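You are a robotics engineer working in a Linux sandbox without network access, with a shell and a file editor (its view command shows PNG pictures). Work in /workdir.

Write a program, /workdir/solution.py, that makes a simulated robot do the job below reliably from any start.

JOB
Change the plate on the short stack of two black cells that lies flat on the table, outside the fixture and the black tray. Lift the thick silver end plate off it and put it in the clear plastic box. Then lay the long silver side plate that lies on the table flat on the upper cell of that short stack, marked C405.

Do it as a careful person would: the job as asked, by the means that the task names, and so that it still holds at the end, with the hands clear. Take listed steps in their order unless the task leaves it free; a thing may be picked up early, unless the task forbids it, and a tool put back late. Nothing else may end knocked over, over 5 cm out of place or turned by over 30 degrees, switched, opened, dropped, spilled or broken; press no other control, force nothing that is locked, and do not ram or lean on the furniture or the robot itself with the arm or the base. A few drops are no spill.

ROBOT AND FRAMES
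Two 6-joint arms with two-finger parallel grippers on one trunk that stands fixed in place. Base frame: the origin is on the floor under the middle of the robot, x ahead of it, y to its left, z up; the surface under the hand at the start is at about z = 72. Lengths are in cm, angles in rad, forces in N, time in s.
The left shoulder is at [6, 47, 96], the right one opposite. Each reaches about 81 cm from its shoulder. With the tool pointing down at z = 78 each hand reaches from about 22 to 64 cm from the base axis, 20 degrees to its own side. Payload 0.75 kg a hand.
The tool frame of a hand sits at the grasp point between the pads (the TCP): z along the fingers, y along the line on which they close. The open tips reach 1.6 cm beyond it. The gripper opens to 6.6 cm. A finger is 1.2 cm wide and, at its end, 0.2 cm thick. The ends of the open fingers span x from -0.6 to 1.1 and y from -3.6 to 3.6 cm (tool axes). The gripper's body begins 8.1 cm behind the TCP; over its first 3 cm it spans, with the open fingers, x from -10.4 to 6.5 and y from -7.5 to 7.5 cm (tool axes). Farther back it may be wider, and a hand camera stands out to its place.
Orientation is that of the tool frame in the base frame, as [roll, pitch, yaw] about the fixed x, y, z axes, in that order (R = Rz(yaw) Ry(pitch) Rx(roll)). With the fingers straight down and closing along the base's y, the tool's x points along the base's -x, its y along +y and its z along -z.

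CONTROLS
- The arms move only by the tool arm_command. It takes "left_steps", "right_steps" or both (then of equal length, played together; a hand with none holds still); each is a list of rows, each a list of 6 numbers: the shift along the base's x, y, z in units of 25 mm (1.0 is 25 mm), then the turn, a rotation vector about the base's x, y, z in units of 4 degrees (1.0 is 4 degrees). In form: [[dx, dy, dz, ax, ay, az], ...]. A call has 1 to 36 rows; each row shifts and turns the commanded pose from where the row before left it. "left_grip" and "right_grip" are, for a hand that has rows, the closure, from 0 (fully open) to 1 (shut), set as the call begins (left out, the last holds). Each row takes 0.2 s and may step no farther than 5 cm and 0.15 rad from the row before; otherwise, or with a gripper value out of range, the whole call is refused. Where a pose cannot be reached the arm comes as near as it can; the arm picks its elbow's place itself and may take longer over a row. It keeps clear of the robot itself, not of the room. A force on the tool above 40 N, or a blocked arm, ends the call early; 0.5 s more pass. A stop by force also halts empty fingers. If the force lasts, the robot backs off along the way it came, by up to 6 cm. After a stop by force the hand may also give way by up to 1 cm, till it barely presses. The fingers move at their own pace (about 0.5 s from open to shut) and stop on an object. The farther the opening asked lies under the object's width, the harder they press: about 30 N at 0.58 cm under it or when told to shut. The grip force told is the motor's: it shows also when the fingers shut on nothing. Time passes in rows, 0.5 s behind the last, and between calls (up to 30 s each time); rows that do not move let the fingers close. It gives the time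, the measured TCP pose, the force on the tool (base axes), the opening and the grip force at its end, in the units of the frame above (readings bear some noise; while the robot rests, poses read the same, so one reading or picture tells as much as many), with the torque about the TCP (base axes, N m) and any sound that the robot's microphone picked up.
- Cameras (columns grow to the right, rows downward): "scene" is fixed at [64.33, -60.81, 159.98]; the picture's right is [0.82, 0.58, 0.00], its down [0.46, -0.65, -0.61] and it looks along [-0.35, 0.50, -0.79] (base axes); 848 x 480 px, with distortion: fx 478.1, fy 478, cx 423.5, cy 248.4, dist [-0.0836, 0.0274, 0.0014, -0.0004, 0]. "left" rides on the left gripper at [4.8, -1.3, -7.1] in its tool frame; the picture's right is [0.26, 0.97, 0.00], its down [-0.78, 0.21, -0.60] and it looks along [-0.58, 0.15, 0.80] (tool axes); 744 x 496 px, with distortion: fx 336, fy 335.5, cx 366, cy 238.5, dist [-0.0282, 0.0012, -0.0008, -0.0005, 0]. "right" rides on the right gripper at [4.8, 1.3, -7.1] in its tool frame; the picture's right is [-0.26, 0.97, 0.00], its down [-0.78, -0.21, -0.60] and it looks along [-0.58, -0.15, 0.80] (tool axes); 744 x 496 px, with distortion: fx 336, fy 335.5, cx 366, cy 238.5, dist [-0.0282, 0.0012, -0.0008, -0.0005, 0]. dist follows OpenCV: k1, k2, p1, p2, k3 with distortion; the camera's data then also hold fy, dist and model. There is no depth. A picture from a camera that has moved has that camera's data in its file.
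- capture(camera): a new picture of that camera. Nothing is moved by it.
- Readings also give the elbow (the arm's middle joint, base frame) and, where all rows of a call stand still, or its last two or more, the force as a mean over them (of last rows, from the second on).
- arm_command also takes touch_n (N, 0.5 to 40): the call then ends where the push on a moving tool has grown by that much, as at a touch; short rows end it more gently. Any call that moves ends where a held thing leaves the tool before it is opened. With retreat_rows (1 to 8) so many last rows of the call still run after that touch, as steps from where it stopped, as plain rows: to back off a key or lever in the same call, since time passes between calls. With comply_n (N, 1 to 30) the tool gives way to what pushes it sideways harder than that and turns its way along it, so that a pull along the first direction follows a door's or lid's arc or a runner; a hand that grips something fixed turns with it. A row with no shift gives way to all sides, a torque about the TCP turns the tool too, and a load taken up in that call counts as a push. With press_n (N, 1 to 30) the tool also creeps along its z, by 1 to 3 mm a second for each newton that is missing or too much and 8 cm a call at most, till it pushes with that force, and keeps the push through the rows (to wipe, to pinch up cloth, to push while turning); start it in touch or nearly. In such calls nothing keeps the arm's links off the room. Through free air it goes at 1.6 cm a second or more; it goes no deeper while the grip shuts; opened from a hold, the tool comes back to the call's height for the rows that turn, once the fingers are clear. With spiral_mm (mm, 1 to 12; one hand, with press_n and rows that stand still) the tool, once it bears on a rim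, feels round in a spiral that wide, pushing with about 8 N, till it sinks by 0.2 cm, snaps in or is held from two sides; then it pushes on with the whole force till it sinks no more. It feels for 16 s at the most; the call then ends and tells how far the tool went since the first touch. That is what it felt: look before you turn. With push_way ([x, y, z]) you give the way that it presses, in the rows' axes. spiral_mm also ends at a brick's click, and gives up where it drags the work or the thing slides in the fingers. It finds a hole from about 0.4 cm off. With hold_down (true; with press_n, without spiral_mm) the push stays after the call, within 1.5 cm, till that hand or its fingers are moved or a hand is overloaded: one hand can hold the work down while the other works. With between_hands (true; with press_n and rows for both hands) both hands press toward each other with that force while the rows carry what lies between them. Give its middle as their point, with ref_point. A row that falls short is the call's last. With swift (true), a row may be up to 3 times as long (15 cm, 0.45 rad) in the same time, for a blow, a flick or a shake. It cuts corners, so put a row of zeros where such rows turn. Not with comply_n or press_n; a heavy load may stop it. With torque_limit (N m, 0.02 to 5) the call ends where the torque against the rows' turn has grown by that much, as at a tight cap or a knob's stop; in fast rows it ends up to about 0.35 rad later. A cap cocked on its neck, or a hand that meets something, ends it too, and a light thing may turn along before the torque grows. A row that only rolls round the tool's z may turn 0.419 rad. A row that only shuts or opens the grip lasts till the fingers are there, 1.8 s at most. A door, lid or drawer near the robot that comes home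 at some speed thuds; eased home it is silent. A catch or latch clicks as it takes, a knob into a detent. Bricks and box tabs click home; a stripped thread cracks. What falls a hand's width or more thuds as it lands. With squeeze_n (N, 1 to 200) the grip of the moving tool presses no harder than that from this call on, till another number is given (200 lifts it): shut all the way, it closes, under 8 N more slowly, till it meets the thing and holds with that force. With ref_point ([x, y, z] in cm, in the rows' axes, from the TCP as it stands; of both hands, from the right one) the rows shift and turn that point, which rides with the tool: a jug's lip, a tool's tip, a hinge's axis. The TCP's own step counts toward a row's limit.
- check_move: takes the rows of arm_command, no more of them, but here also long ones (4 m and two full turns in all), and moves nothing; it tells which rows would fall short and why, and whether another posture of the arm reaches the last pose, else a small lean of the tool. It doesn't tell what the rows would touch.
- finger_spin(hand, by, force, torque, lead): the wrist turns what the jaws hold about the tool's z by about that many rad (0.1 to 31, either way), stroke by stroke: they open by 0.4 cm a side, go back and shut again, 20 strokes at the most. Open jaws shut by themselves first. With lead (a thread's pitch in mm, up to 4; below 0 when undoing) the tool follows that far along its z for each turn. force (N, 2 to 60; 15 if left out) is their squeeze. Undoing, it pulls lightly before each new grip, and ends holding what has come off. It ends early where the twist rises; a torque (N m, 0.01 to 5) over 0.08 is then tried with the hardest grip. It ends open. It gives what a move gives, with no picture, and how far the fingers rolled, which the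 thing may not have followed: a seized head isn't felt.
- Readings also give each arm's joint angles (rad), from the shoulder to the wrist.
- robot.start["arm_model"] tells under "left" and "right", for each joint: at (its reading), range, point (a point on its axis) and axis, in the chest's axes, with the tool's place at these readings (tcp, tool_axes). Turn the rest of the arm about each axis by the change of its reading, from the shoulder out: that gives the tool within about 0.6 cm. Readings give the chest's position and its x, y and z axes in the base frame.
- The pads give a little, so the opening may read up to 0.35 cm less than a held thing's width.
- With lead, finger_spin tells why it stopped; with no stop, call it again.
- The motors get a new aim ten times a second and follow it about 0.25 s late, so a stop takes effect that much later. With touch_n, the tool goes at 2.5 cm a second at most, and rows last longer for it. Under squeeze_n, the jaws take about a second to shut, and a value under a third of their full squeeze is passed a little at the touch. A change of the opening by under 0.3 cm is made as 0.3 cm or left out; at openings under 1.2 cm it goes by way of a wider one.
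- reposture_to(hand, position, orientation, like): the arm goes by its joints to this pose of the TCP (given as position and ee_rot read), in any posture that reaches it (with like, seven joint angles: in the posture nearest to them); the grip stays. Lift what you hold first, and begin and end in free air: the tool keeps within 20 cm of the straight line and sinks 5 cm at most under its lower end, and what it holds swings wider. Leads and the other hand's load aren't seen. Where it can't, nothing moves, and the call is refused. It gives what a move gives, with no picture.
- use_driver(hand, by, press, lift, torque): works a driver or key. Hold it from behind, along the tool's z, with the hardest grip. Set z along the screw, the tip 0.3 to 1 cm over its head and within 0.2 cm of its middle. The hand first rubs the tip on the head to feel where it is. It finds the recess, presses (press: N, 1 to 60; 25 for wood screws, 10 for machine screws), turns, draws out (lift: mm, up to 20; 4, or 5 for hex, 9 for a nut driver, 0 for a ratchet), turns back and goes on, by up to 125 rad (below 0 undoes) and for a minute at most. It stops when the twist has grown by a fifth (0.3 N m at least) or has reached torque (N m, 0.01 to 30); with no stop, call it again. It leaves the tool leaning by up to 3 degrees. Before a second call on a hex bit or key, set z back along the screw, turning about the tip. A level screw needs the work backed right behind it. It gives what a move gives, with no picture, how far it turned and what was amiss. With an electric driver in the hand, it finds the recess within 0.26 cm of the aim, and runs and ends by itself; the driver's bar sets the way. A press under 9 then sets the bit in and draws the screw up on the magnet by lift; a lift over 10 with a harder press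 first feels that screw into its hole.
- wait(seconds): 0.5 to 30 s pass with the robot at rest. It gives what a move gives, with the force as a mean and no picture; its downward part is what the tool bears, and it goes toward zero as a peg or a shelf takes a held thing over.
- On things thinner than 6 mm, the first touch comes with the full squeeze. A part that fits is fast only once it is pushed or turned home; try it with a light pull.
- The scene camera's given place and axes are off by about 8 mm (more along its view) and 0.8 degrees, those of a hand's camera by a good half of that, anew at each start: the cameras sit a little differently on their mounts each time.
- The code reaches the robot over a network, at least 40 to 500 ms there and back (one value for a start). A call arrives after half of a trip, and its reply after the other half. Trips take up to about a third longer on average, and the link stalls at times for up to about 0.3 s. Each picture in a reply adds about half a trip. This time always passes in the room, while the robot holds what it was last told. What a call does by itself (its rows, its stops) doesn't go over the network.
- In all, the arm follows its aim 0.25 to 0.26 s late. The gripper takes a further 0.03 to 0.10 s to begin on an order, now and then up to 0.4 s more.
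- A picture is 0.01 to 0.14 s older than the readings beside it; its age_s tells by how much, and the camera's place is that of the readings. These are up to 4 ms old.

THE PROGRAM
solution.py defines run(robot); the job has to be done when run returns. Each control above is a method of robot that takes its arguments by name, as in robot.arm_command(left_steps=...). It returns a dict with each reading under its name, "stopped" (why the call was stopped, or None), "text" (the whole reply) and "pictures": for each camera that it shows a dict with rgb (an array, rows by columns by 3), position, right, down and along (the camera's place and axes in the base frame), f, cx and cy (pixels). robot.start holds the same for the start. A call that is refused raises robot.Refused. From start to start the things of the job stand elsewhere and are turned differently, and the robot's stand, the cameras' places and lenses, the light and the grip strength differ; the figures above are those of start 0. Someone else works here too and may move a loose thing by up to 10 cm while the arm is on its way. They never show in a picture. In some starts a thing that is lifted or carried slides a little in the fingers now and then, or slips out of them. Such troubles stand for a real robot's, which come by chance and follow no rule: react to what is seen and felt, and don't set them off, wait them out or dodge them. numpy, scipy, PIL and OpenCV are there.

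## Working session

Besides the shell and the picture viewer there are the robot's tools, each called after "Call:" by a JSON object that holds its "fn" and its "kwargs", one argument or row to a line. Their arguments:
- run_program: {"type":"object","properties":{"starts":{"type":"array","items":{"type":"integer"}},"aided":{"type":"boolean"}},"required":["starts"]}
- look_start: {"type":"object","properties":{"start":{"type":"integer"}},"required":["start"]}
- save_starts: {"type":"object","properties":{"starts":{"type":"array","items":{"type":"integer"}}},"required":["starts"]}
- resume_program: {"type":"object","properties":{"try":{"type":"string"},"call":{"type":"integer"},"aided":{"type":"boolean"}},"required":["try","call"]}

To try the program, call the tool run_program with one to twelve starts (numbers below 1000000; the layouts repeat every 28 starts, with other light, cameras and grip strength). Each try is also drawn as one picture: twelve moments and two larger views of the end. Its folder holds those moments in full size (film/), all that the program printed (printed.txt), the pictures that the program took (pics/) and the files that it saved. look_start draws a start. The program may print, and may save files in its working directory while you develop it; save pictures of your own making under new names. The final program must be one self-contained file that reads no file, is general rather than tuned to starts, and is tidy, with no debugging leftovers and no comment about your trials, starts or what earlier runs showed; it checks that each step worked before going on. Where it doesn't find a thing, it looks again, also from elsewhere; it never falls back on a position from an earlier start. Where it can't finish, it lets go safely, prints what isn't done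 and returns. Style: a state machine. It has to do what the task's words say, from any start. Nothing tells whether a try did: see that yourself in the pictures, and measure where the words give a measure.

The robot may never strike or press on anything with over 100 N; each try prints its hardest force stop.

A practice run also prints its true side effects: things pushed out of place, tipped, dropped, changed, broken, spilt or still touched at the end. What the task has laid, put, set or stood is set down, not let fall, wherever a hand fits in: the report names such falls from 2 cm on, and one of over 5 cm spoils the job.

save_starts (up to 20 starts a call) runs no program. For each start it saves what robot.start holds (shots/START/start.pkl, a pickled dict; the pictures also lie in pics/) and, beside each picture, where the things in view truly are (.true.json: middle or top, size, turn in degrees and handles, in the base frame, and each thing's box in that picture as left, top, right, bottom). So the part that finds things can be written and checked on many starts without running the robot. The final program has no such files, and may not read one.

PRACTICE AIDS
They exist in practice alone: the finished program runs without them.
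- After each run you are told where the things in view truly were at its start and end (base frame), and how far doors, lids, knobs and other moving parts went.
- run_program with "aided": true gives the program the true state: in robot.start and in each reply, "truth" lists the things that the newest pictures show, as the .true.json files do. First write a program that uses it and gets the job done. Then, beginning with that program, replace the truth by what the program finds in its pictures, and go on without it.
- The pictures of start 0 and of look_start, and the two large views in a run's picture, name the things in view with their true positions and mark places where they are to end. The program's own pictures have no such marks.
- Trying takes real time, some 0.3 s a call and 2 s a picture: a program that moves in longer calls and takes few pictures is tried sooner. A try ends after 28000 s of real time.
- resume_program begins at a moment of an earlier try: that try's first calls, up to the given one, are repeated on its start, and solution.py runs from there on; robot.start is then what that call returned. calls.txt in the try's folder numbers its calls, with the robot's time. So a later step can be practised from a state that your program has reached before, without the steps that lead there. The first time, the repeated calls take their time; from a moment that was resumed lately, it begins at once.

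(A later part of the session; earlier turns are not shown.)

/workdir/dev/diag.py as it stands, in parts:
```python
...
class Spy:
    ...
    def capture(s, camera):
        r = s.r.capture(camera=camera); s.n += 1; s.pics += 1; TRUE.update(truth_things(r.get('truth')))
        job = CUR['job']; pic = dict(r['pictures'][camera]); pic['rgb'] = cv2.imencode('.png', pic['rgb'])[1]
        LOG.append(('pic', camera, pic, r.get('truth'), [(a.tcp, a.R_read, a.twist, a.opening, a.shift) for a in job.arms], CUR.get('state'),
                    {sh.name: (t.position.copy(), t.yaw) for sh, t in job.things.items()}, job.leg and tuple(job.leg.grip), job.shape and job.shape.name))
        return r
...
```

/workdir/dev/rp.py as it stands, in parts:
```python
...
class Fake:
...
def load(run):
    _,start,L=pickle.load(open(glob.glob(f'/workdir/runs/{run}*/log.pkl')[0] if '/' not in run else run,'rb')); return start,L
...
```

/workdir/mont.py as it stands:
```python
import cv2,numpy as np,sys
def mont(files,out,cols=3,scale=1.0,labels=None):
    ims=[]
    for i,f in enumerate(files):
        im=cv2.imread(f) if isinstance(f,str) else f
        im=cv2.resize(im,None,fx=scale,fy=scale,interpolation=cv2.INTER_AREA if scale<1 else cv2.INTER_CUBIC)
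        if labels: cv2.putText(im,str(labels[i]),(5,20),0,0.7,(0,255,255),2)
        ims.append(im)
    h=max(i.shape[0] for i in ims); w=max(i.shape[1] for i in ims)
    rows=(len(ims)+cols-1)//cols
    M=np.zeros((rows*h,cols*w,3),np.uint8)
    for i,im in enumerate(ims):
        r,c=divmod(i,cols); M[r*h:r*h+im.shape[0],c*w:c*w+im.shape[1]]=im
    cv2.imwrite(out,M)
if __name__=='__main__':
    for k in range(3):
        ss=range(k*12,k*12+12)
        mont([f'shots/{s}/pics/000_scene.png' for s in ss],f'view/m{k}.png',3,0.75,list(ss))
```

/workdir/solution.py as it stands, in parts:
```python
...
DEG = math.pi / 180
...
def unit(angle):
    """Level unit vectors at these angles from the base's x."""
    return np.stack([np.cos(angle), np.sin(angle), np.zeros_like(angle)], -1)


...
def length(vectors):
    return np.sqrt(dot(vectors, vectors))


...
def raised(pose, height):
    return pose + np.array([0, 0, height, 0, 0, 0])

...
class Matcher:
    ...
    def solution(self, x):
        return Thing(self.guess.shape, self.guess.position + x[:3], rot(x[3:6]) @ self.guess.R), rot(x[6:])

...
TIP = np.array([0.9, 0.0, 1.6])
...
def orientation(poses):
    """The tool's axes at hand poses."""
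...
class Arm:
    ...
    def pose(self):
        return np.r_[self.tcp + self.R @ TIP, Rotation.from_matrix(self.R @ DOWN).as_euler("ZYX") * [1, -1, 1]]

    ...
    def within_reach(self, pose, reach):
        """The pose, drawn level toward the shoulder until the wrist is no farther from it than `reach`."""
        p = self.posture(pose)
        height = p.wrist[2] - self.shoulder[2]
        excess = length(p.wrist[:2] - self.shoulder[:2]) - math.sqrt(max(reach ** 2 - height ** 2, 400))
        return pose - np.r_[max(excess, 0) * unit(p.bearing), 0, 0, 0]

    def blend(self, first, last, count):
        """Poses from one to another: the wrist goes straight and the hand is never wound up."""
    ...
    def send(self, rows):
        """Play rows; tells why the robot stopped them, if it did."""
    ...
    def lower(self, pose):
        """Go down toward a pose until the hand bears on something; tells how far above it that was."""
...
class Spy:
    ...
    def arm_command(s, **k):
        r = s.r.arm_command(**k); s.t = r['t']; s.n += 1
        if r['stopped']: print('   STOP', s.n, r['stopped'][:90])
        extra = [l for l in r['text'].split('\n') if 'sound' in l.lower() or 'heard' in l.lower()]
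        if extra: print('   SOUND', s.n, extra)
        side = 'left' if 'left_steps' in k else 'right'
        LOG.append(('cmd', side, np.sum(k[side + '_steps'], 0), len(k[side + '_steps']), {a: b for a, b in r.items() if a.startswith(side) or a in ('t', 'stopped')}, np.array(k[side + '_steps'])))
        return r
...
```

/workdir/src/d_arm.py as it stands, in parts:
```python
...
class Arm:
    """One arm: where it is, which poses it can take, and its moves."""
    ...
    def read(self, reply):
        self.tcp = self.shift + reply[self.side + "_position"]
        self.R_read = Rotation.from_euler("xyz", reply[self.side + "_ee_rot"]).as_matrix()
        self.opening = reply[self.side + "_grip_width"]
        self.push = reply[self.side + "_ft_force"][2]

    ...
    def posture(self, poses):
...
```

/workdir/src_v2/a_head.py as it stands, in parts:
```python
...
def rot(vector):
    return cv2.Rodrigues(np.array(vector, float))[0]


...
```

```bash
cd /workdir && cat > dev/fr.py <<'EOF'
exec(open('/workdir/dev/rp.py').read())
def fk(model,q,chest):
    P=np.array(model['point'],float);A=np.array(model['axis'],float);tcp=np.array(model['tcp'],float);q0=np.array(model['at'])
    for i in range(len(q)):
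        R=rot(A[i]*(q[i]-q0[i])); 
        P[i+1:]=(P[i+1:]-P[i])@R.T+P[i]; A[i+1:]=A[i+1:]@R.T; tcp=R@(tcp-P[i])+P[i]
    return P+chest,A,tcp+chest
def taus(run):
    start,L=load(run); out=[]; last={}
    for i,e in enumerate(L):
        if e[0]!='cmd': continue
        s=e[1]; r=e[4]; q=np.array(r[s+'_joint angles']); P,A,t=fk(start['arm_model'][s],q,start['chest position'])
        F=np.array(r[s+'_ft_force']);M=np.array(r[s+'_ft_torque'])
        tau=np.array([a@(np.cross((t-p)/100,F)+M) for p,a in zip(P,A)])
        dq=q-last.get(s,q); last[s]=q
        arm=Arm(Fake(start),s); arm.read(r)
        out.append((i+1,s,q,dq,tau,r[s+'_grip_width'],F,arm.posture(arm.pose).reach,r['stopped']))
    return out
if __name__=='__main__':
    for o in taus(sys.argv[1]):
        if int(sys.argv[2])<=o[0]<=int(sys.argv[3]): print(o[0],o[1][0],'dq',o[3][[0,1,3,5]],'tau',o[4].round(1),'w',o[5],'|F| %.0f R %.1f'%(np.linalg.norm(o[6]),o[7]),'STOP'*bool(o[8]))
EOF
python3 dev/fr.py 013_start0 1 60; python3 -c "
exec(open('dev/rp.py').read())
s,L=load('013_start0'); a=Arm(Fake(s),'right'); print(a.upper,a.fore,a.hand)"
```

```text
1 l dq [0. 0. 0. 0.] tau [-0.2 -0.2  0.  -4.8 -0.2 -3.2  0. ] w 6.59 |F| 15 R 40.3 
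2 l dq [ 0.01 -0.02  0.07 -0.05] tau [-0.3 -0.2  0.  -5.  -0.2 -2.6 -0. ] w 6.59 |F| 16 R 38.6 
3 r dq [0. 0. 0. 0.] tau [-0.4  0.   0.  -3.9 -0.2 -2.8  0. ] w 6.59 |F| 14 R 46.2 
4 r dq [ 0.16 -0.09  0.35 -0.25] tau [-0.4 -0.1  0.  -3.9 -0.2 -1.9 -0. ] w 6.59 |F| 13 R 38.8 
6 r dq [-0.78  0.58 -0.61 -0.26] tau [ 1.2  1.2  0.   4.8 -0.1  3.4 -0. ] w 6.59 |F| 16 R 51.1 
7 r dq [-0.04  0.18  0.09 -0.26] tau [ 0.8 -3.1  0.  -2.4  0.4 -0.3 -0. ] w 6.59 |F| 7 R 49.5 
10 r dq [ 0.07  0.15 -0.2   0.07] tau [ 1.4  2.3  0.   5.4 -0.7  3.2 -0.1] w 6.59 |F| 18 R 52.8 
11 r dq [ 0.03  0.28 -0.28 -0.01] tau [ 1.4  2.4  0.   6.  -0.5  4.4  0.1] w 6.59 |F| 25 R 56.5 
13 r dq [ 0.  0. -0.  0.] tau [ 0.8  0.8  0.   3.2 -0.2  2.6  0. ] w 3.59 |F| 15 R 56.5 
14 r dq [-0.01  0.    0.08 -0.11] tau [-0.  -2.2  0.  -3.1  0.3 -1.6 -0.1] w 3.59 |F| 10 R 55.6 
15 r dq [-0.01  0.    0.    0.01] tau [ 0.   0.3  0.   0.  -0.2 -0.3 -0.1] w 3.59 |F| 1 R 55.6 
16 r dq [-0.    0.    0.02 -0.03] tau [-0.7 -2.2  0.  -3.1  0.3 -1.5 -0. ] w 3.59 |F| 10 R 55.4 
17 r dq [ 0.    0.    0.   -0.01] tau [ 0.2 -1.3  0.   0.6  0.   1.   0. ] w 3.59 |F| 7 R 55.3 
18 r dq [ 0.    0.01  0.   -0.  ] tau [ 0.5 -1.   0.   0.9  0.1  1.2 -0. ] w 3.59 |F| 8 R 55.3 
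19 r dq [ 0.    0.01  0.   -0.  ] tau [ 0.5 -0.8  0.   1.5  0.1  1.9  0.1] w 3.59 |F| 10 R 55.3 
20 r dq [ 0.    0.01  0.   -0.01] tau [-1.  -3.7  0.  -2.2  0.1 -0.2 -0.1] w 3.59 |F| 7 R 55.3 
21 r dq [ 0.    0.    0.   -0.01] tau [-0.2 -5.7  0.  -3.9  0.6 -0.7 -0. ] w 3.63 |F| 10 R 55.3 
22 r dq [-0.    0.    0.   -0.01] tau [-0.5 -5.1  0.  -3.8  0.4 -0.9 -0.1] w 0.59 |F| 10 R 55.3 
24 r dq [ 0.11 -0.11  0.2  -0.21] tau [-2.6  0.5  0.  -4.7 -0.1 -3.5 -0. ] w 0.59 |F| 23 R 52.5 
25 r dq [ 0.19 -0.26 -0.05  0.27] tau [-0.5  8.2  0.   4.8 -0.4  0.5  0. ] w 0.59 |F| 15 R 53.2 
26 r dq [ 0.   -0.    0.05 -0.1 ] tau [-0.1  2.4  0.  -4.   0.  -3.7 -0.1] w 0.59 |F| 25 R 52.5 
27 r dq [-0.47 -0.11  0.16  1.06] tau [ 0.1  3.1  0.  -0.3  0.1 -2.4 -0. ] w 0.59 |F| 12 R 49.9 
28 r dq [ 0.   -0.04  0.1  -0.15] tau [-0.8  2.4  0.  -3.6  0.1 -3.6  0. ] w 0.59 |F| 20 R 48.1 
31 r dq [ 0.   -0.   -0.04 -0.  ] tau [ 0.8  2.7  0.   5.7 -0.5  2.2  0. ] w 0.59 |F| 18 R 48.9 
32 r dq [-0.    0.29  0.19 -0.48] tau [ 0.1 -0.5  0.  -1.   0.  -0.1 -0. ] w 0.59 |F| 3 R 45.2 
33 r dq [ 0.    0.07 -0.02 -0.02] tau [ 0.6  2.9  0.   5.4 -0.3  2.5  0. ] w 0.59 |F| 13 R 45.5 
34 r dq [ 0.    0.02 -0.01 -0.02] tau [ 0.   1.5  0.   3.1 -0.3  1.7  0. ] w 0.59 |F| 7 R 45.7 
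35 r dq [ 0.    0.01  0.   -0.01] tau [ 0.6  1.8  0.   3.  -0.2  1.5 -0. ] w 0.59 |F| 7 R 45.7 
36 r dq [ 0.    0.01 -0.   -0.02] tau [ 0.1 -0.5  0.   0.7 -0.1  0.8 -0.1] w 0.59 |F| 4 R 45.7 
37 r dq [ 0.  0.  0. -0.] tau [-0.6 -3.6  0.   0.8 -0.1  2.2 -0.1] w 0.59 |F| 15 R 45.7 
38 r dq [-0.  0. -0.  0.] tau [ 0.5  0.5  0.   1.8 -0.1  0.8 -0.1] w 1.99 |F| 6 R 45.8 
39 r dq [ 0.   -0.1   0.01  0.12] tau [-0.7  1.4  0.  -2.1 -0.1 -2.6  0. ] w 1.99 |F| 11 R 45.5 
40 r dq [ 0.  0. -0.  0.] tau [ 0.3  0.5  0.   1.  -0.1  0.2  0. ] w 6.55 |F| 3 R 45.5 
41 r dq [ 0.14 -0.41 -0.28  0.65] tau [-0.3  2.2  0.   0.9 -0.6 -1.3  0. ] w 6.55 |F| 8 R 50.6 
42 r dq [ 0.77 -0.55  0.52 -0.38] tau [-0.4  0.3  0.  -2.  -0.2 -1.9 -0. ] w 6.55 |F| 8 R 40.4 
44 l dq [-0.33  0.74 -0.89  0.17] tau [ 0.1  2.4  0.   6.6  0.1  4.2 -0. ] w 6.59 |F| 26 R 54.9 
45 l dq [-0.01  0.03  0.19 -0.26] tau [ 0.2 -2.8  0.  -2.6  0.1 -0.5 -0. ] w 6.59 |F| 8 R 52.2 
48 l dq [-0.14 -0.16  0.29 -0.07] tau [ 0.2 -0.5  0.  -5.9  0.2 -3.8  0. ] w 6.59 |F| 21 R 47.1 
49 l dq [ 0.   -0.03  0.    0.01] tau [-0.1  2.8  0.   0.6  0.  -1.3 -0. ] w 6.59 |F| 9 R 47.1 
50 l dq [-0.13  0.26  0.27 -0.58] tau [-0.1 -3.1  0.  -2.9  0.1 -0.6  0.1] w 6.59 |F| 8 R 41.6 
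52 l dq [ 0.    0.    0.   -0.01] tau [ 0.1 -2.4  0.  -2.5  0.  -0.6  0. ] w 3.2 |F| 7 R 41.5 
53 l dq [ 0.    0.1  -0.02 -0.01] tau [-0.5  1.1  0.   5.8 -0.   3.5  0.1] w 3.2 |F| 17 R 42.0 
54 l dq [ 0.    0.01 -0.02  0.  ] tau [-0.3  1.4  0.   5.4  0.   3.2  0.1] w 3.2 |F| 15 R 42.3 
55 l dq [ 0.    0.03 -0.01 -0.02] tau [-0.3  1.2  0.   5.7  0.1  3.4  0.1] w 3.2 |F| 16 R 42.5 
56 l dq [ 0.    0.01 -0.   -0.02] tau [ 0.2 -0.9  0.   1.5  0.1  1.5  0. ] w 3.2 |F| 8 R 42.6 
57 l dq [-0.    0.01  0.   -0.02] tau [ 0.1 -2.4  0.  -2.2  0.  -0.5  0. ] w 3.2 |F| 6 R 42.4 
58 l dq [0.   0.01 0.   0.  ] tau [-0.6 -4.8  0.  -2.2 -0.   0.3  0. ] w 3.2 |F| 12 R 42.4 
59 l dq [0. 0. 0. 0.] tau [-0.3 -4.5  0.  -0.2  0.   0.9  0. ] w 0.16 |F| 15 R 42.5 
30.58531346904916 29.994082749769163 19.971131665481554
```

```bash
cd /workdir && cat > dev/exp1.py <<'EOF'

def run(robot):
    class R0:
        pass
    start = dict(robot.start)
    import pickle
    start['arm_model'] = ARM_MODEL
    r0 = R0(); r0.start = start; r0.arm_command = robot.arm_command; r0.Refused = robot.Refused
    arm = Arm(r0, 'right'); arm.closure = 1; arm.loaded = True
    def at(R, z):
        p = np.array([75., 10, z, 48 * DEG, 25 * DEG, 0]); return arm.within_reach(p, R)
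    def lin(pose, speed):
        poses = arm.blend(arm.pose, pose, 200)
        way = np.r_[0, np.cumsum(length(np.diff(poses * [1, 1, 1, 28, 28, 28], axis=0)))]
        pace = np.minimum(speed, 0.5 + np.sqrt(np.minimum(way, way[-1] - way)))
        times = np.r_[0, np.cumsum(np.diff(way) / pace[1:])]
        ticks = np.linspace(0, times[-1], math.ceil(times[-1] + 0.01) + 1)
        poses = np.stack([np.interp(ticks, times, c) for c in poses.T], 1)
        R = orientation(poses)
        turns = Rotation.from_matrix(R[1:] @ np.swapaxes(R[:-1], 1, 2)).as_rotvec()
        return arm.send(np.c_[np.diff(poses[:, :3] - R @ TIP, axis=0) / 2.5, turns / (4 * DEG)])
    def go(pose):
        for _ in range(3):
            s = lin(pose, 0.5)
            if s: print('  (stop going out)', s[:20], 'R %.1f' % arm.posture(arm.pose).reach)
            if not s and length(arm.pose[:3] - pose[:3]) < 2.5: return
    lin(raised(arm.pose, 10), 1); go(at(48, 100))
    for R in (50, 52, 54, 55.5):
        for name in ('up', 'in', 'upout'):
            res = []
            for v in (0.5, 1.0, 1.5, 2.2):
                go(at(R, 98))
                r = arm.posture(arm.pose).reach
                s = lin(at(r - 0.5, 110) if name == 'up' else at(r - 6, arm.pose[2] + 3) if name == 'in' else at(r + 1, 110), v)
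                res.append(f'{v}:R{r:.1f}:' + (s[11:17] if s else 'ok'))
                if s: break
            print(R, name, res)
EOF
python3 - <<'EOF'
exec(open('/workdir/dev/rp.py').read())
s,L=load('013_start0')
src=''.join(open(f).read() for f in sorted(glob.glob('/workdir/src/[a-d]*.py')))
open('/workdir/solution.py','w').write(src+'\nARM_MODEL='+repr(json.loads(json.dumps(s['arm_model'],default=lambda a:np.asarray(a).tolist())))+'\n'+open('/workdir/dev/exp1.py').read())
EOF
sed -n 20,32p runs/013_start0/calls.txt | cut -c1-150
```

```text
20 43.9 s arm_command
21 45.0 s arm_command
22 46.7 s arm_command
23 46.9 s capture
24 50.1 s arm_command
25 53.0 s arm_command
26 54.1 s arm_command
27 61.2 s arm_command
28 62.5 s arm_command
29 62.8 s capture
30 63.1 s capture
31 66.0 s arm_command
32 68.7 s arm_command
```

Call:
{"fn": "resume_program", "kwargs": {
  "try": "013_start0",
  "call": 26
}}

```text
start 0: the program ran to its end; ended at 494 s after 103 calls; force stops 0; side effects: end plate is still touched; picture: runs/014_start0/film.png
truly, at the start (base frame, cm): end plate middle [54.7, -8.0, 82.0], turned -90.0 degrees; reject box middle [38.0, -30.0, 80.1], turned 0.0 degrees; side plate middle [34.0, 21.1, 72.8], turned 88.0 degrees; battery cell middle [53.0, -7.8, 78.7], turned 0.0 degrees; battery cell middle [53.0, -7.8, 74.2], turned 0.0 degrees
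truly, at the end (base frame, cm): end plate middle [47.4, -11.7, 108.0], turned -131.0 degrees; reject box middle [38.0, -30.0, 80.1], turned 0.0 degrees; side plate middle [34.0, 21.1, 72.8], turned 88.0 degrees; battery cell middle [53.0, -7.8, 78.7], turned 0.0 degrees; battery cell middle [53.0, -7.8, 74.2], turned 0.0 degrees; tall yellow clamp middle [81.1, -26.1, 91.9], slid to 0.0 (shut 0.0, open 2.0); short yellow clamp middle [80.9, -29.2, 85.5], slid to 0.0 (shut 0.0, open 2.0)
truly, parts that move: tall yellow clamp slides from 0 (shut) to 20 (open) mm: 0 at the start, 0 to 0 on the way, 0 at the end; short yellow clamp slides from 0 (shut) to 20 (open) mm: 0 at the start, 0 to 0 on the way, 0 at the end; near black pusher slides from 0 (shut) to 20 (open) mm: 0 at the start, 0 to 0 on the way, 0 at the end
50 up ['0.5:R49.6:ok', '1.0:R49.3:ok', '1.5:R49.1:ok', '2.2:R49.4:ok']
50 in ['0.5:R49.1:ok', '1.0:R49.5:ok', '1.5:R49.7:ok', '2.2:R49.2:ok']
50 upout ['0.5:R49.5:ok', '1.0:R49.6:ok', '1.5:R49.3:ok', '2.2:R49.3:ok']
52 up ['0.5:R51.4:ok', '1.0:R51.4:ok', '1.5:R51.2:ok', '2.2:R51.1:ok']
52 in ['0.5:R51.4:ok', '1.0:R51.4:ok', '1.5:R51.5:ok', '2.2:R51.4:ok']
52 upout ['0.5:R51.5:ok', '1.0:R51.3:ok', '1.5:R51.5:ok', '2.2:R51.4:ok']
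54 up ['0.5:R53.3:ok', '1.0:R53.3:ok', '1.5:R53.4:ok', '2.2:R53.1:ok']
54 in ['0.5:R53.1:ok', '1.0:R53.4:ok', '1.5:R53.5:ok', '2.2:R53.6:ok']
54 upout ['0.5:R53.4:ok', '1.0:R53.6:ok', '1.5:R53.7:ok', '2.2:R53.8:ok']
55.5 up ['0.5:R54.8:ok', '1.0:R54.8:ok', '1.5:R54.6:ok', '2.2:R54.5:ok']
55.5 in ['0.5:R54.8:ok', '1.0:R55.0:ok', '1.5:R55.0:ok', '2.2:R54.9:ok']
55.5 upout ['0.5:R55.1:ok', '1.0:R55.3:ok', '1.5:R55.3:ok', '2.2:R55.3:ok']
```

```bash
cd /workdir && cat > dev/fr2.py <<'EOF'
exec(open('/workdir/dev/fr.py').read().split("if __name__")[0])
for run in sorted(glob.glob('/workdir/runs/*/log.pkl')):
    try: T=taus(run)
    except Exception as e: continue
    out=run.split('/')[-2]
    for side in ('left','right'):
        S=[(o[3][1],o[3][3],o[4][1]-o[4][5],o[4][3]-o[4][5]) for o in T if o[1]==side and o[5]>1.8 and not o[8]]
        if len(S)<5: continue
        S=np.array(S); m=lambda c,k:(np.percentile(abs(S[c,k]),75) if c.any() else 0)
        out+=f' | {side[0]} asc {m(S[:,0]<-0.04,2):.1f} desc {m(S[:,0]>0.04,2):.1f} ext {m(S[:,1]<-0.04,3):.1f} flex {m(S[:,1]>0.04,3):.1f}'
    print(out,'stops',[(o[0],round(o[7],1),o[5]) for o in T if o[8]][:6])
EOF
python3 dev/fr2.py; python3 dev/fr.py 013_start1 53 57;python3 dev/fr.py 013_start1 79 84; cat runs/013_start1/printed.txt | tail -5
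```

```text
007_start11 | r asc 2.3 desc 1.4 ext 2.6 flex 1.8 stops []
008_start11 | l asc 3.3 desc 2.1 ext 2.7 flex 2.1 | r asc 3.6 desc 2.4 ext 2.5 flex 1.7 stops [(43, np.float64(56.6), 0.58), (44, np.float64(56.2), 0.59), (45, np.float64(55.8), 0.58), (70, np.float64(56.8), 0.58), (71, np.float64(56.9), 0.58), (84, np.float64(34.8), 0.65)]
011_start0 | l asc 2.9 desc 2.2 ext 3.1 flex 2.4 | r asc 3.8 desc 2.7 ext 2.0 flex 1.7 stops []
011_start1 | r asc 5.3 desc 3.3 ext 1.9 flex 1.9 stops [(43, np.float64(55.7), 0.36), (44, np.float64(56.2), 0.36), (45, np.float64(56.1), 0.36), (48, np.float64(55.8), 0.44), (70, np.float64(55.8), 0.0)]
011_start2 | l asc 4.2 desc 3.7 ext 2.0 flex 2.6 stops []
011_start3 | l asc 5.7 desc 3.4 ext 1.6 flex 1.9 stops []
011_start4 | r asc 4.0 desc 2.7 ext 2.4 flex 2.4 stops [(22, np.float64(55.8), 0.58), (23, np.float64(55.4), 0.58), (24, np.float64(55.2), 0.58), (50, np.float64(55.4), 0.61), (73, np.float64(50.3), 0.58), (74, np.float64(50.4), 0.58)]
011_start5 | r asc 3.9 desc 2.5 ext 1.9 flex 1.8 stops [(22, np.float64(55.3), 0.37), (23, np.float64(55.2), 0.37), (24, np.float64(55.2), 0.37), (50, np.float64(54.4), 0.59), (51, np.float64(54.3), 0.59), (52, np.float64(54.2), 0.59)]
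012_start4 | r asc 4.5 desc 3.3 ext 1.9 flex 2.4 stops [(62, np.float64(58.2), 0.58), (66, np.float64(58.8), 0.58), (74, np.float64(57.2), 0.59)]
013_start0 | l asc 3.7 desc 2.5 ext 3.0 flex 2.3 | r asc 3.9 desc 2.8 ext 2.2 flex 1.9 stops []
013_start1 | l asc 3.6 desc 2.6 ext 2.5 flex 1.9 | r asc 4.3 desc 2.6 ext 3.0 flex 2.2 stops [(56, np.float64(52.5), 0.0), (81, np.float64(52.1), 0.56), (82, np.float64(52.0), 0.56), (83, np.float64(52.0), 0.56)]
013_start2 | l asc 2.7 desc 1.8 ext 3.0 flex 2.5 stops []
53 r dq [-0.    0.    0.   -0.01] tau [-0.3 -5.4  0.  -4.8  0.1 -1.6 -0. ] w 0.56 |F| 12 R 53.6 
55 r dq [ 0.05 -0.04  0.06  0.02] tau [-0.7  0.5  0.  -5.8 -0.1 -4.3  0. ] w 0.56 |F| 27 R 52.8 
56 r dq [ 0.07 -0.15  0.02  0.13] tau [-0.4  1.   0.   1.7 -0.1  0.8 -0.1] w 0.0 |F| 5 R 52.5 STOP
57 r dq [0. 0. 0. 0.] tau [-0.2  1.5  0.   2.7 -0.   1.3 -0. ] w 1.4 |F| 8 R 52.5 
79 r dq [-0.  0. -0.  0.] tau [-0.8 -4.2  0.   1.4 -0.2  2.1 -0. ] w 0.56 |F| 21 R 53.1 
81 r dq [ 0.06 -0.05  0.06  0.1 ] tau [ 0.2  0.1  0.  -1.   0.  -0.5 -0. ] w 0.56 |F| 5 R 52.1 STOP
82 r dq [ 0.03 -0.02  0.01  0.08] tau [-0.   2.8  0.   4.8  0.1  2.9  0. ] w 0.56 |F| 12 R 52.0 STOP
83 r dq [ 0.02 -0.02  0.    0.04] tau [ 0.1  2.6  0.   4.   0.1  2.3 -0. ] w 0.56 |F| 10 R 52.0 STOP
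84 r dq [-0.    0.02  0.01 -0.06] tau [ 0.2 -3.1  0.  -2.9 -0.  -0.9  0. ] w 0.6 |F| 7 R 51.7 
Setback: there is no safe way to move the end plate.
Setback: the end plate isn't where it was.
Not done: the end plate isn't in the box.
Not done: the side plate isn't laid on the stack.
calls 274 pics 86 t 671.4 cpu 211 legs 3
```

```bash
cd /workdir && python3 - <<'EOF'
exec(open('/workdir/dev/rp.py').read())
s,L=load('013_start1')
src=''.join(open(f).read() for f in sorted(glob.glob('/workdir/src/[a-d]*.py')))
e=open('/workdir/dev/exp1.py').read().replace("lin(raised(arm.pose, 10), 1); go(at(48, 100))","""for k in range(9):
        s = lin(raised(arm.pose, 2.0), 0.7); print(arm.pose.round(2), round(arm.posture(arm.pose).reach, 1), arm.push, arm.opening, s)
    go(at(48, 100))""").replace("48 * DEG","40 * DEG")
open('/workdir/solution.py','w').write(src+'\nnp.set_printoptions(suppress=True)\nARM_MODEL='+repr(json.loads(json.dumps(s['arm_model'],default=lambda a:np.asarray(a).tolist())))+'\n'+e)
EOF
```

```text
(no output)
```

Call:
{"fn": "resume_program", "kwargs": {
  "try": "013_start1",
  "call": 79
}}

```text
start 1: the program crashed; ended at 230 s after 18 calls; force stops 3, the hardest at 40 N; side effects: end plate was dropped, not set down; end plate was let fall 16 cm into its place; picture: runs/015_start1/film.png
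truly, at the start (base frame, cm): end plate middle [59.8, -3.0, 82.0], turned -90.0 degrees; reject box middle [38.5, -29.2, 80.1], turned -8.0 degrees; side plate middle [50.8, 22.9, 72.8], turned 130.0 degrees; battery cell middle [58.0, -2.8, 78.7], turned 0.0 degrees; battery cell middle [58.0, -2.8, 74.2], turned 0.0 degrees
truly, at the end (base frame, cm): end plate middle [41.5, -17.5, 89.2], turned -138.0 degrees; reject box middle [38.0, -28.6, 80.1], turned -4.0 degrees; side plate middle [50.8, 22.9, 72.8], turned 130.0 degrees; battery cell middle [58.0, -2.8, 78.7], turned 0.0 degrees; battery cell middle [58.0, -2.8, 74.2], turned 0.0 degrees
truly, parts that move: red stop button slides from 0 (shut) to 8 (open) mm: 0 at the start, 0 to 0 on the way, 0 at the end; tall yellow clamp slides from 0 (shut) to 20 (open) mm: 0 at the start, 0 to 0 on the way, 0 at the end; short yellow clamp slides from 0 (shut) to 20 (open) mm: 0 at the start, 0 to 0 on the way, 0 at the end; near black pusher slides from 0 (shut) to 20 (open) mm: 0 at the start, 0 to 0 on the way, 0 at the end
[51.29 -5.61 81.81  0.67  0.44  0.  ] 53.3 -0.7 0.56 None
[50.85 -5.98 81.82  0.67  0.41  0.  ] 53.4 -8.9 0.56 None
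[50.62 -6.18 82.41  0.67  0.38  0.  ] 53.8 -14.7 0.56 None
[50.62 -6.19 83.38  0.67  0.36 -0.  ] 54.2 -17.7 0.56 None
[50.69 -6.05 84.7   0.67  0.35 -0.  ] 54.8 -18.9 0.56 None
[50.65 -6.09 85.77  0.67  0.34 -0.  ] 55.3 -22.3 0.56 None
[50.85 -5.92 87.57  0.67  0.34 -0.  ] 56.0 -21.0 0.56 None
[51.13 -5.7  89.89  0.67  0.34 -0.  ] 56.8 -20.0 0.56 None
[51.29 -5.57 92.23  0.67  0.35 -0.  ] 57.5 -18.4 0.56 None
  (stop going out) stopped in row 3 (ri R 57.4
  (stop going out) stopped in row 4 (ri R 56.4
  (stop going out) stopped in row 5 (ri R 55.8
Traceback (most recent call last):
  File "solution.py", line 635, in run
    s = lin(at(r - 0.5, 110) if name == 'up' else at(r - 6, arm.pose[2] + 3) if name == 'in' else at(r + 1, 110), v)
  File "solution.py", line 620, in lin
    return arm.send(np.c_[np.diff(poses[:, :3] - R @ TIP, axis=0) / 2.5, turns / (4 * DEG)])
           ~~~~~~~~^^^^^^^^^^^^^^^^^^^^^^^^^^^^^^^^^^^^^^^^^^^^^^^^^^^^^^^^^^^^^^^^^^^^^^^^^
  File "solution.py", line 544, in send
    raise Setback("the part slipped out of the fingers")
<run_path>.Setback: the part slipped out of the fingers
```

View /workdir/runs/015_start1/film.png

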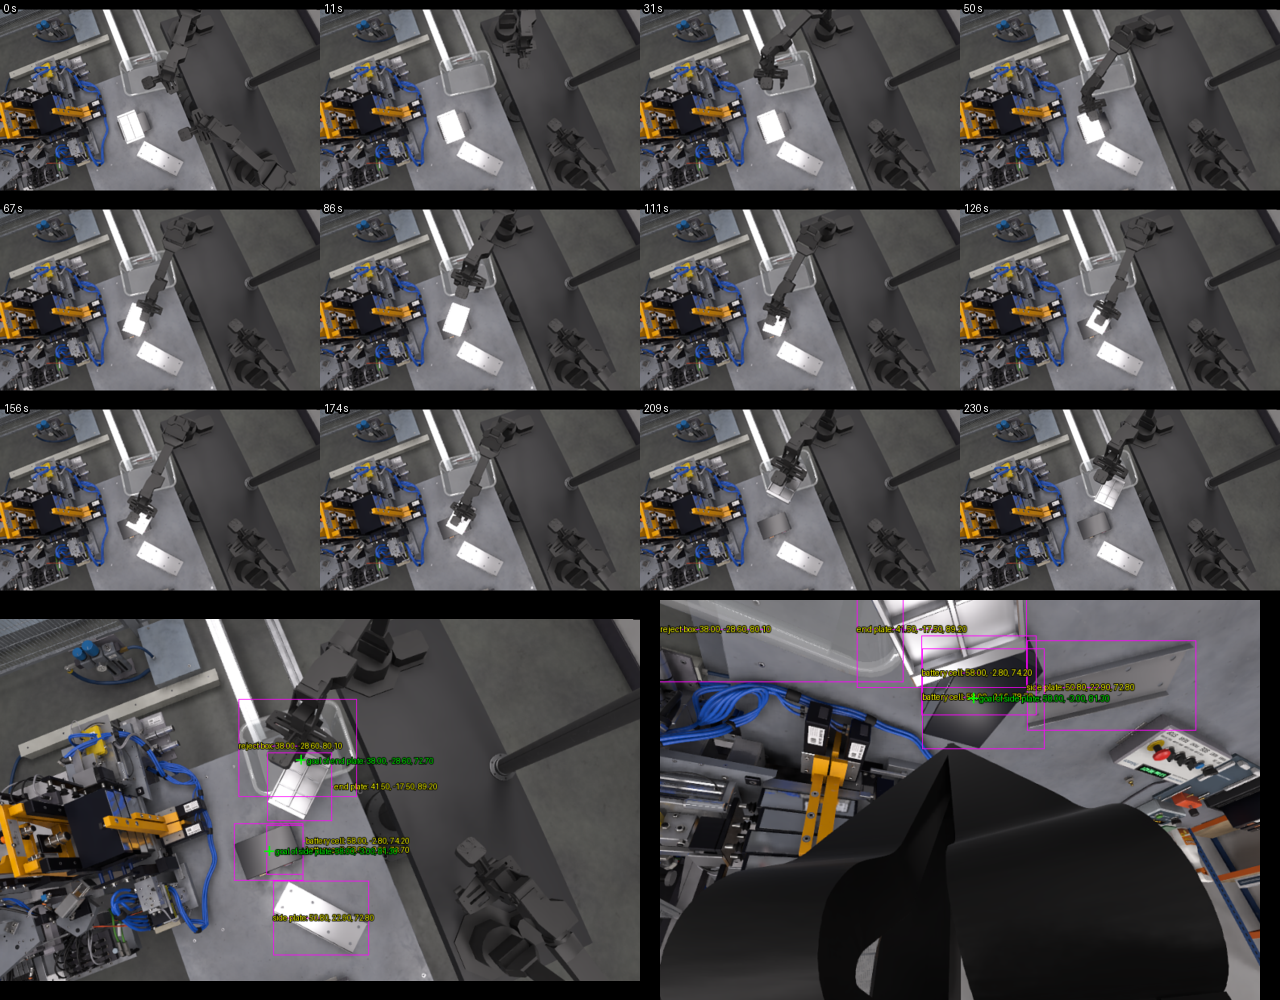

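```bash
cd /workdir && tail -n 20 runs/015_start1/calls.txt | cut -c1-200
```

```text
78 174.1 s arm_command
79 176.1 s arm_command
80 177.6 s arm_command
81 179.2 s arm_command
82 180.7 s arm_command
83 182.3 s arm_command
84 183.9 s arm_command
85 185.4 s arm_command
86 187.0 s arm_command
87 188.5 s arm_command
88 190.1 s arm_command
89 191.4 s arm_command
90 193.2 s arm_command
91 195.1 s arm_command
92 201.7 s arm_command
93 209.2 s arm_command
94 216.2 s arm_command
95 220.0 s arm_command
96 226.6 s arm_command
97 229.9 s arm_command
```

```bash
cd /workdir && python3 - <<'EOF'
exec(open('/workdir/dev/rp.py').read())
s,L=load('013_start1')
src=''.join(open(f).read() for f in sorted(glob.glob('/workdir/src/[a-d]*.py')))
e=open('/workdir/dev/exp1.py').read().split("    lin(raised(arm.pose, 10), 1)")[0]+'''
    home = arm.pose; R = arm.posture(home).reach
    for dR, v in ((1.5, 2.2), (0.7, 2.2), (0, 1.0), (-1, 0.5), (-1, 1.0), (-1, 1.5), (0, 1.5), (0, 2.2), (-1, 2.2)):
        s = lin(arm.within_reach(raised(home, 12) + [5, 4, 0, 0, 0, 0], R + dR), v)
        print(dR, v, arm.pose.round(1), round(arm.posture(arm.pose).reach, 1), arm.push, (s or 'ok')[:17])
        lin(raised(home, 2), 1.5); arm.lower(home); lin(np.r_[home[:2], arm.pose[2], home[3:]], 1); print('   ', arm.pose.round(2), arm.push)
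'''
open('/workdir/solution.py','w').write(src+'\nnp.set_printoptions(suppress=True)\nARM_MODEL='+repr(json.loads(json.dumps(s['arm_model'],default=lambda a:np.asarray(a).tolist())))+'\n'+e)
EOF
```

```text
(no output)
```

Call:
{"fn": "resume_program", "kwargs": {
  "try": "013_start1",
  "call": 79
}}

```text
start 1: the program ran to its end; ended at 282 s after 73 calls; force stops 8, the hardest at 40 N; side effects: end plate is still touched; picture: runs/016_start1/film.png
truly, at the start (base frame, cm): end plate middle [59.8, -3.0, 82.0], turned -90.0 degrees; reject box middle [38.5, -29.2, 80.1], turned -8.0 degrees; side plate middle [50.8, 22.9, 72.8], turned 130.0 degrees; battery cell middle [58.0, -2.8, 78.7], turned 0.0 degrees; battery cell middle [58.0, -2.8, 74.2], turned 0.0 degrees
truly, at the end (base frame, cm): end plate middle [51.9, -5.7, 82.0], turned -141.0 degrees; reject box middle [38.5, -29.3, 80.1], turned -9.0 degrees; side plate middle [50.8, 22.9, 72.8], turned 130.0 degrees; battery cell middle [58.0, -2.8, 78.7], turned 0.0 degrees; battery cell middle [58.0, -2.8, 74.2], turned 0.0 degrees; tall yellow clamp middle [86.1, -21.1, 91.9], slid to 0.0 (shut 0.0, open 2.0); short yellow clamp middle [85.9, -24.2, 85.5], slid to 0.0 (shut 0.0, open 2.0); near black pusher middle [95.3, -11.6, 92.9], slid to 0.0 (shut 0.0, open 2.0)
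truly, parts that move: tall yellow clamp slides from 0 (shut) to 20 (open) mm: 0 at the start, 0 to 0 on the way, 0 at the end; short yellow clamp slides from 0 (shut) to 20 (open) mm: 0 at the start, 0 to 0 on the way, 0 at the end; near black pusher slides from 0 (shut) to 20 (open) mm: 0 at the start, 0 to 0 on the way, 0 at the end
1.5 2.2 [49.8 -7.1 83.4  0.7  0.3 -0. ] 54.2 2.0 stopped in row 7 
    [51.53 -5.33 81.82  0.67  0.47  0.01] 1.4
0.7 2.2 [49.9 -7.1 82.4  0.7  0.3 -0. ] 53.5 -0.3 stopped in row 7 
    [51.65 -5.24 82.04  0.66  0.48  0.01] 2.7
0 1.0 [50.4 -6.6 81.9  0.7  0.4 -0. ] 52.9 -1.1 stopped in row 7 
    [51.64 -5.22 81.86  0.67  0.47  0.  ] 5.5
-1 0.5 [49.  -8.1 90.1  0.7  0.4  0. ] 52.2 -9.9 ok
    [51.95 -5.01 81.79  0.67  0.49  0.01] 4.6
-1 1.0 [49.1 -7.8 82.8  0.7  0.4 -0. ] 52.1 -2.8 stopped in row 9 
    [51.74 -5.05 82.28  0.67  0.48  0.01] 3.8
-1 1.5 [49.4 -7.4 82.4  0.7  0.4 -0. ] 52.2 -2.0 stopped in row 7 
    [51.91 -4.85 82.27  0.67  0.49  0.01] 5.5
0 1.5 [49.8 -7.3 82.4  0.7  0.4 -0. ] 52.7 -0.8 stopped in row 7 
    [51.61 -5.2  82.26  0.67  0.47  0.01] 5.6
0 2.2 [49.5 -7.2 82.4  0.7  0.3 -0. ] 53.0 -0.7 stopped in row 6 
    [51.79 -5.08 82.25  0.67  0.48  0.  ] 8.0
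-1 2.2 [49.4 -7.6 82.4  0.7  0.4 -0. ] 52.2 -0.9 stopped in row 6 
    [51.73 -5.04 82.27  0.67  0.48  0.01] 4.2
```

```bash
cd /workdir && python3 - <<'EOF'
exec(open('/workdir/dev/rp.py').read())
s,L=load('013_start1')
src=''.join(open(f).read() for f in sorted(glob.glob('/workdir/src/[a-d]*.py')))
fk=open('/workdir/dev/fr.py').read().split('def taus')[0].split('\n',1)[1]
e=open('/workdir/dev/exp1.py').read().split("    lin(raised(arm.pose, 10), 1)")[0]+'''
    home = arm.pose; R = arm.posture(home).reach
    def cmd(**k):
        r = robot.arm_command(**k); s = 'right'
        q=np.array(r[s+'_joint angles']); P,A,t=fk(ARM_MODEL[s],q,start['chest position'])
        F=np.array(r[s+'_ft_force']);M=np.array(r[s+'_ft_torque'])
        tau=np.array([a@(np.cross((t-p)/100,F)+M) for p,a in zip(P,A)]); arm.read(r)
        if show: print('z %.1f R %.1f' % (arm.pose[2], arm.posture(arm.pose).reach), (q[[1,3,5]]/DEG).round(1), 'F', F.round(), '|F| %.0f' % length(F), 'M', M.round(1), 'ts %.1f te %.1f' % (tau[1]-tau[5], tau[3]-tau[5]), (r['stopped'] or '')[:17])
        return r
    r0.arm_command = cmd
    for dR in (-0.1, 0.2):
        show = True
        for k in range(8):
            a = arm.pose; lin(arm.within_reach(raised(a, 1.5) + [2, 1.6, 0, 0, 0, 0], arm.posture(a).reach + dR), 1.5)
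        show = False
        lin(raised(home, 2), 1.5); arm.lower(home); lin(np.r_[home[:2], arm.pose[2], home[3:]], 1); print('   ', arm.pose.round(2), arm.push)
'''
open('/workdir/solution.py','w').write(src+fk+'\nnp.set_printoptions(suppress=True)\nARM_MODEL='+repr(json.loads(json.dumps(s['arm_model'],default=lambda a:np.asarray(a).tolist())))+'\n'+e)
EOF
```

```text
(no output)
```

Call:
{"fn": "resume_program", "kwargs": {
  "try": "013_start1",
  "call": 79
}}

```text
start 1: the program ran to its end; ended at 219 s after 31 calls; force stops 2, the hardest at 40 N; side effects: end plate is still touched; picture: runs/017_start1/film.png
truly, at the start (base frame, cm): end plate middle [59.8, -3.0, 82.0], turned -90.0 degrees; reject box middle [38.5, -29.2, 80.1], turned -8.0 degrees; side plate middle [50.8, 22.9, 72.8], turned 130.0 degrees; battery cell middle [58.0, -2.8, 78.7], turned 0.0 degrees; battery cell middle [58.0, -2.8, 74.2], turned 0.0 degrees
truly, at the end (base frame, cm): end plate middle [51.7, -5.9, 82.0], turned -141.0 degrees; reject box middle [38.5, -29.2, 80.1], turned -8.0 degrees; side plate middle [50.8, 22.9, 72.8], turned 130.0 degrees; battery cell middle [58.0, -2.8, 78.7], turned 0.0 degrees; battery cell middle [58.0, -2.8, 74.2], turned 0.0 degrees; tall yellow clamp middle [86.1, -21.1, 91.9], slid to 0.0 (shut 0.0, open 2.0); short yellow clamp middle [85.9, -24.2, 85.5], slid to 0.0 (shut 0.0, open 2.0); near black pusher middle [95.3, -11.6, 92.9], slid to 0.0 (shut 0.0, open 2.0)
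truly, parts that move: tall yellow clamp slides from 0 (shut) to 20 (open) mm: 0 at the start, 0 to 0 on the way, 0 at the end; short yellow clamp slides from 0 (shut) to 20 (open) mm: 0 at the start, 0 to 0 on the way, 0 at the end; near black pusher slides from 0 (shut) to 20 (open) mm: 0 at the start, 0 to 0 on the way, 0 at the end
z 81.8 R 53.1 [44.5 68.5 40.8] F [-1. -2.  2.] |F| 3 M [ 0.5 -0.6  0. ] ts -1.1 te -0.2 
z 81.8 R 53.0 [43.9 69.2 42.1] F [19. 18. -5.] |F| 26 M [ 0.4 -0.5  0. ] ts 3.9 te -1.8 
z 81.8 R 52.9 [43.4 69.6 44. ] F [ 20.  19. -12.] |F| 30 M [ 0.4 -0.5  0. ] ts 7.8 te -0.0 
z 82.0 R 52.9 [42.9 69.7 45.7] F [ 20.  20. -16.] |F| 32 M [ 0.3 -0.4  0. ] ts 9.9 te 1.1 
z 82.0 R 52.9 [42.7 69.7 47.5] F [ 19.  18. -22.] |F| 34 M [ 0.4 -0.5  0. ] ts 13.2 te 3.1 
z 81.9 R 52.9 [42.7 69.6 48.4] F [ 2.  2. -1.] |F| 3 M [-0.3  0.3 -0. ] ts 0.7 te -0.1 stopped in row 2 
z 81.8 R 52.9 [42.7 69.7 49.1] F [15. 15. -8.] |F| 23 M [ 0.4 -0.5  0. ] ts 5.4 te -0.3 
z 82.1 R 52.8 [42.2 69.8 51. ] F [ 14.  14. -13.] |F| 24 M [ 0.2 -0.4  0. ] ts 8.1 te 1.3 
    [51.72 -5.31 82.31  0.66  0.48  0.01] 1.3
z 82.2 R 53.2 [44.  68.2 42.4] F [-16. -15.  -6.] |F| 23 M [ 0.3 -0.4  0. ] ts 2.1 te 4.2 
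z 82.6 R 53.5 [44.  67.2 44.5] F [-11.  -9. -10.] |F| 18 M [ 0.3 -0.4  0. ] ts 4.6 te 4.5 
z 83.3 R 53.9 [43.9 65.7 46.8] F [ -6.  -5. -14.] |F| 16 M [ 0.3 -0.4  0.1] ts 6.9 te 4.7 
z 84.1 R 54.2 [43.8 64.1 49.1] F [ -1.   0. -16.] |F| 16 M [ 0.3 -0.4  0. ] ts 8.3 te 4.5 
z 84.8 R 54.6 [43.7 62.8 51.2] F [  3.   4. -18.] |F| 19 M [ 0.2 -0.3  0. ] ts 10.4 te 4.9 
z 85.3 R 54.8 [43.6 61.6 53.4] F [ 10.   9. -21.] |F| 25 M [ 0.3 -0.4  0. ] ts 12.7 te 5.0 
z 86.5 R 55.3 [43.5 59.5 56. ] F [ 11.  11. -22.] |F| 27 M [ 0.2 -0.4  0. ] ts 13.6 te 5.3 
z 87.4 R 55.7 [43.4 57.7 58.4] F [ 17.  15. -23.] |F| 32 M [ 0.2 -0.4 -0. ] ts 15.1 te 5.5 
    [51.48 -5.25 82.3   0.67  0.48  0.01] -1.5
```

```bash
cd /workdir && cat > dev/fr3.py <<'EOF'
exec(open('/workdir/dev/fr.py').read().split("if __name__")[0])
for run in sorted(glob.glob('/workdir/runs/*/log.pkl')):
    try: T=taus(run)
    except Exception as e: continue
    out=run.split('/')[-2]
    for o in T:
        ts=o[4][1]-o[4][5]
        if ts>7.5: out+=f' | {o[0]}{o[1][0]} ts{ts:.0f} q{o[2][1]/DEG:.0f} dq{o[3][1]/DEG:.1f} R{o[7]:.0f} w{o[5]:.1f}'
    print(out[:420])
EOF
python3 dev/fr3.py; python3 dev/fr.py 011_start4 70 77
```

```text
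007_start11
008_start11 | 72r ts8 q43 dq-5.2 R57 w0.6 | 73r ts8 q40 dq-2.6 R58 w0.6
011_start0 | 20r ts8 q29 dq-24.7 R53 w0.6
011_start1
011_start2
011_start3
011_start4
011_start5
012_start4 | 65r ts11 q55 dq-0.2 R59 w0.6
013_start0 | 25r ts8 q28 dq-15.1 R53 w0.6
013_start1
013_start2
70 r dq [ 0.    0.01  0.01 -0.03] tau [ 0.1 -5.   0.  -3.8  0.1 -1.1 -0.1] w 4.18 |F| 9 R 51.0 
71 r dq [0. 0. 0. 0.] tau [ 0.1 -3.3  0.   1.3  0.2  1.5  0.1] w 4.2 |F| 16 R 51.0 
72 r dq [-0.  0.  0.  0.] tau [ 0.3 -3.7  0.   0.4  0.1  1.  -0.1] w 0.63 |F| 14 R 51.0 
73 r dq [ 0.16 -0.14  0.04  0.26] tau [ 0.8  0.2  0.  -1.2  0.3 -0.9  0. ] w 0.58 |F| 6 R 50.3 STOP
74 r dq [ 0.01  0.   -0.01  0.02] tau [-0.2 -0.7  0.  -2.5  0.1 -1.3  0.1] w 0.58 |F| 9 R 50.4 STOP
75 r dq [ 0.01 -0.01 -0.03  0.02] tau [ 0.   0.3  0.  -1.6  0.2 -1.2  0.1] w 0.58 |F| 8 R 50.9 STOP
76 r dq [ 0.    0.02  0.04 -0.06] tau [ 0.4 -1.   0.  -1.5  0.  -0.6 -0. ] w 0.58 |F| 4 R 50.3 
77 r dq [ 0.    0.04  0.01 -0.05] tau [ 0.9 -1.6  0.  -1.7  0.2 -0.5  0. ] w 0.58 |F| 5 R 50.1 
```

```bash
cd /workdir && cat > dev/mkexp.py <<'EOF'
import sys
exec(open('/workdir/dev/rp.py').read())
s,L=load(sys.argv[1])
src=''.join(open(f).read() for f in sorted(glob.glob('/workdir/src/[a-d]*.py')))
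fk=open('/workdir/dev/fr.py').read().split('def taus')[0].split('\n',1)[1]
e=open('/workdir/dev/exp1.py').read().split("    lin(raised(arm.pose, 10), 1)")[0]+'''
    home = arm.pose; R = arm.posture(home).reach; S = {}
    def cmd(**k):
        r = robot.arm_command(**k); s = 'right'
        q=np.array(r[s+'_joint angles']); P,A,t=fk(ARM_MODEL[s],q,start['chest position'])
        F=np.array(r[s+'_ft_force']);M=np.array(r[s+'_ft_torque'])
        tau=np.array([a@(np.cross((t-p)/100,F)+M) for p,a in zip(P,A)]); arm.read(r)
        S['t'] = 'z%.1f R%.1f q%.1f |F|%.0f ts%.1f te%.1f %s' % (arm.pose[2], arm.posture(arm.pose).reach, q[1]/DEG, length(F), tau[1]-tau[5], tau[3]-tau[5], (r['stopped'] or '')[:17])
        return r
    r0.arm_command = cmd
    def at(R, z, b, lean=27):
        return arm.within_reach(np.r_[(arm.shoulder + 80 * unit(b * DEG))[:2], z, b * DEG, lean * DEG, 0], R)
'''+sys.stdin.read()
open('/workdir/solution.py','w').write(src+fk+'\nnp.set_printoptions(suppress=True)\nARM_MODEL='+repr(json.loads(json.dumps(s['arm_model'],default=lambda a:np.asarray(a).tolist())))+'\n'+e)
EOF
python3 dev/mkexp.py 013_start1 <<'EOF'
    lin(at(51.5, 94, 42), 0.5); print(S['t'])
    lin(at(48, 90, 62), 1.0); print(S['t'])
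    for R in (46, 48, 50, 51.5, 53):
        for v in (0.6, 1.2, 2.2):
            lin(at(R + 0.4, 80, 62), 1.5); lin(at(R + 0.4, 80, 62), 1.0); a = S['t']
            s = lin(at(arm.posture(arm.pose).reach - 0.3, arm.pose[2] + 12, 62), v); print(R, v, a[:11], '->', S['t'])
            if s: break
EOF
```

```text
(no output)
```

Call:
{"fn": "resume_program", "kwargs": {
  "try": "013_start1",
  "call": 79
}}

```text
start 1: the program crashed; ended at 181 s after 1 calls; force stops 0; side effects: none; picture: runs/018_start1/film.png
truly, at the start (base frame, cm): end plate middle [59.8, -3.0, 82.0], turned -90.0 degrees; reject box middle [38.5, -29.2, 80.1], turned -8.0 degrees; side plate middle [50.8, 22.9, 72.8], turned 130.0 degrees; battery cell middle [58.0, -2.8, 78.7], turned 0.0 degrees; battery cell middle [58.0, -2.8, 74.2], turned 0.0 degrees
truly, at the end (base frame, cm): end plate middle [40.6, -8.2, 77.6], turned -123.0 degrees; reject box middle [38.5, -29.3, 80.1], turned -8.0 degrees; side plate middle [50.8, 22.9, 72.8], turned 130.0 degrees; battery cell middle [58.0, -2.8, 78.7], turned 0.0 degrees; battery cell middle [58.0, -2.8, 74.2], turned 0.0 degrees; tall yellow clamp middle [86.1, -21.1, 91.9], slid to 0.0 (shut 0.0, open 2.0); short yellow clamp middle [85.9, -24.2, 85.5], slid to 0.0 (shut 0.0, open 2.0)
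truly, parts that move: tall yellow clamp slides from 0 (shut) to 20 (open) mm: 0 at the start, 0 to 0 on the way, 0 at the end; short yellow clamp slides from 0 (shut) to 20 (open) mm: 0 at the start, 0 to 0 on the way, 0 at the end; near black pusher slides from 0 (shut) to 20 (open) mm: 0 at the start, 0 to 0 on the way, 0 at the end
Traceback (most recent call last):
  File "solution.py", line 644, in run
    lin(at(51.5, 94, 42), 0.5); print(S['t'])
    ~~~^^^^^^^^^^^^^^^^^^^^^^^
  File "solution.py", line 626, in lin
    return arm.send(np.c_[np.diff(poses[:, :3] - R @ TIP, axis=0) / 2.5, turns / (4 * DEG)])
           ~~~~~~~~^^^^^^^^^^^^^^^^^^^^^^^^^^^^^^^^^^^^^^^^^^^^^^^^^^^^^^^^^^^^^^^^^^^^^^^^^
  File "solution.py", line 544, in send
    raise Setback("the part slipped out of the fingers")
<run_path>.Setback: the part slipped out of the fingers
```

```bash
cd /workdir && python3 dev/mkexp.py 013_start1 <<'EOF'
    ims = []
    def snap(): ims.append(robot.capture(camera='right')['pictures']['right']['rgb']); print(S.get('t'), arm.opening)
    snap()
    try:
        for z in (88, 91, 94, 96):
            lin(at(51.5, z, 42), 0.5); snap()
        for k in range(7):
            lin(at(50, 96 + 3 * (k % 2), 45 + 5 * (k % 2)), 1.0); snap()
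    except Setback as e: print(e); snap()
    while len(ims) % 4: ims.append(0 * ims[0])
    ims = [cv2.resize(i[40:420, 120:620], None, fx=0.7, fy=0.7, interpolation=cv2.INTER_AREA) for i in ims]
    cv2.imwrite('slide.png', np.vstack([np.hstack(ims[i:i + 4]) for i in range(0, len(ims), 4)])[..., ::-1])
EOF
```

```text
(no output)
```

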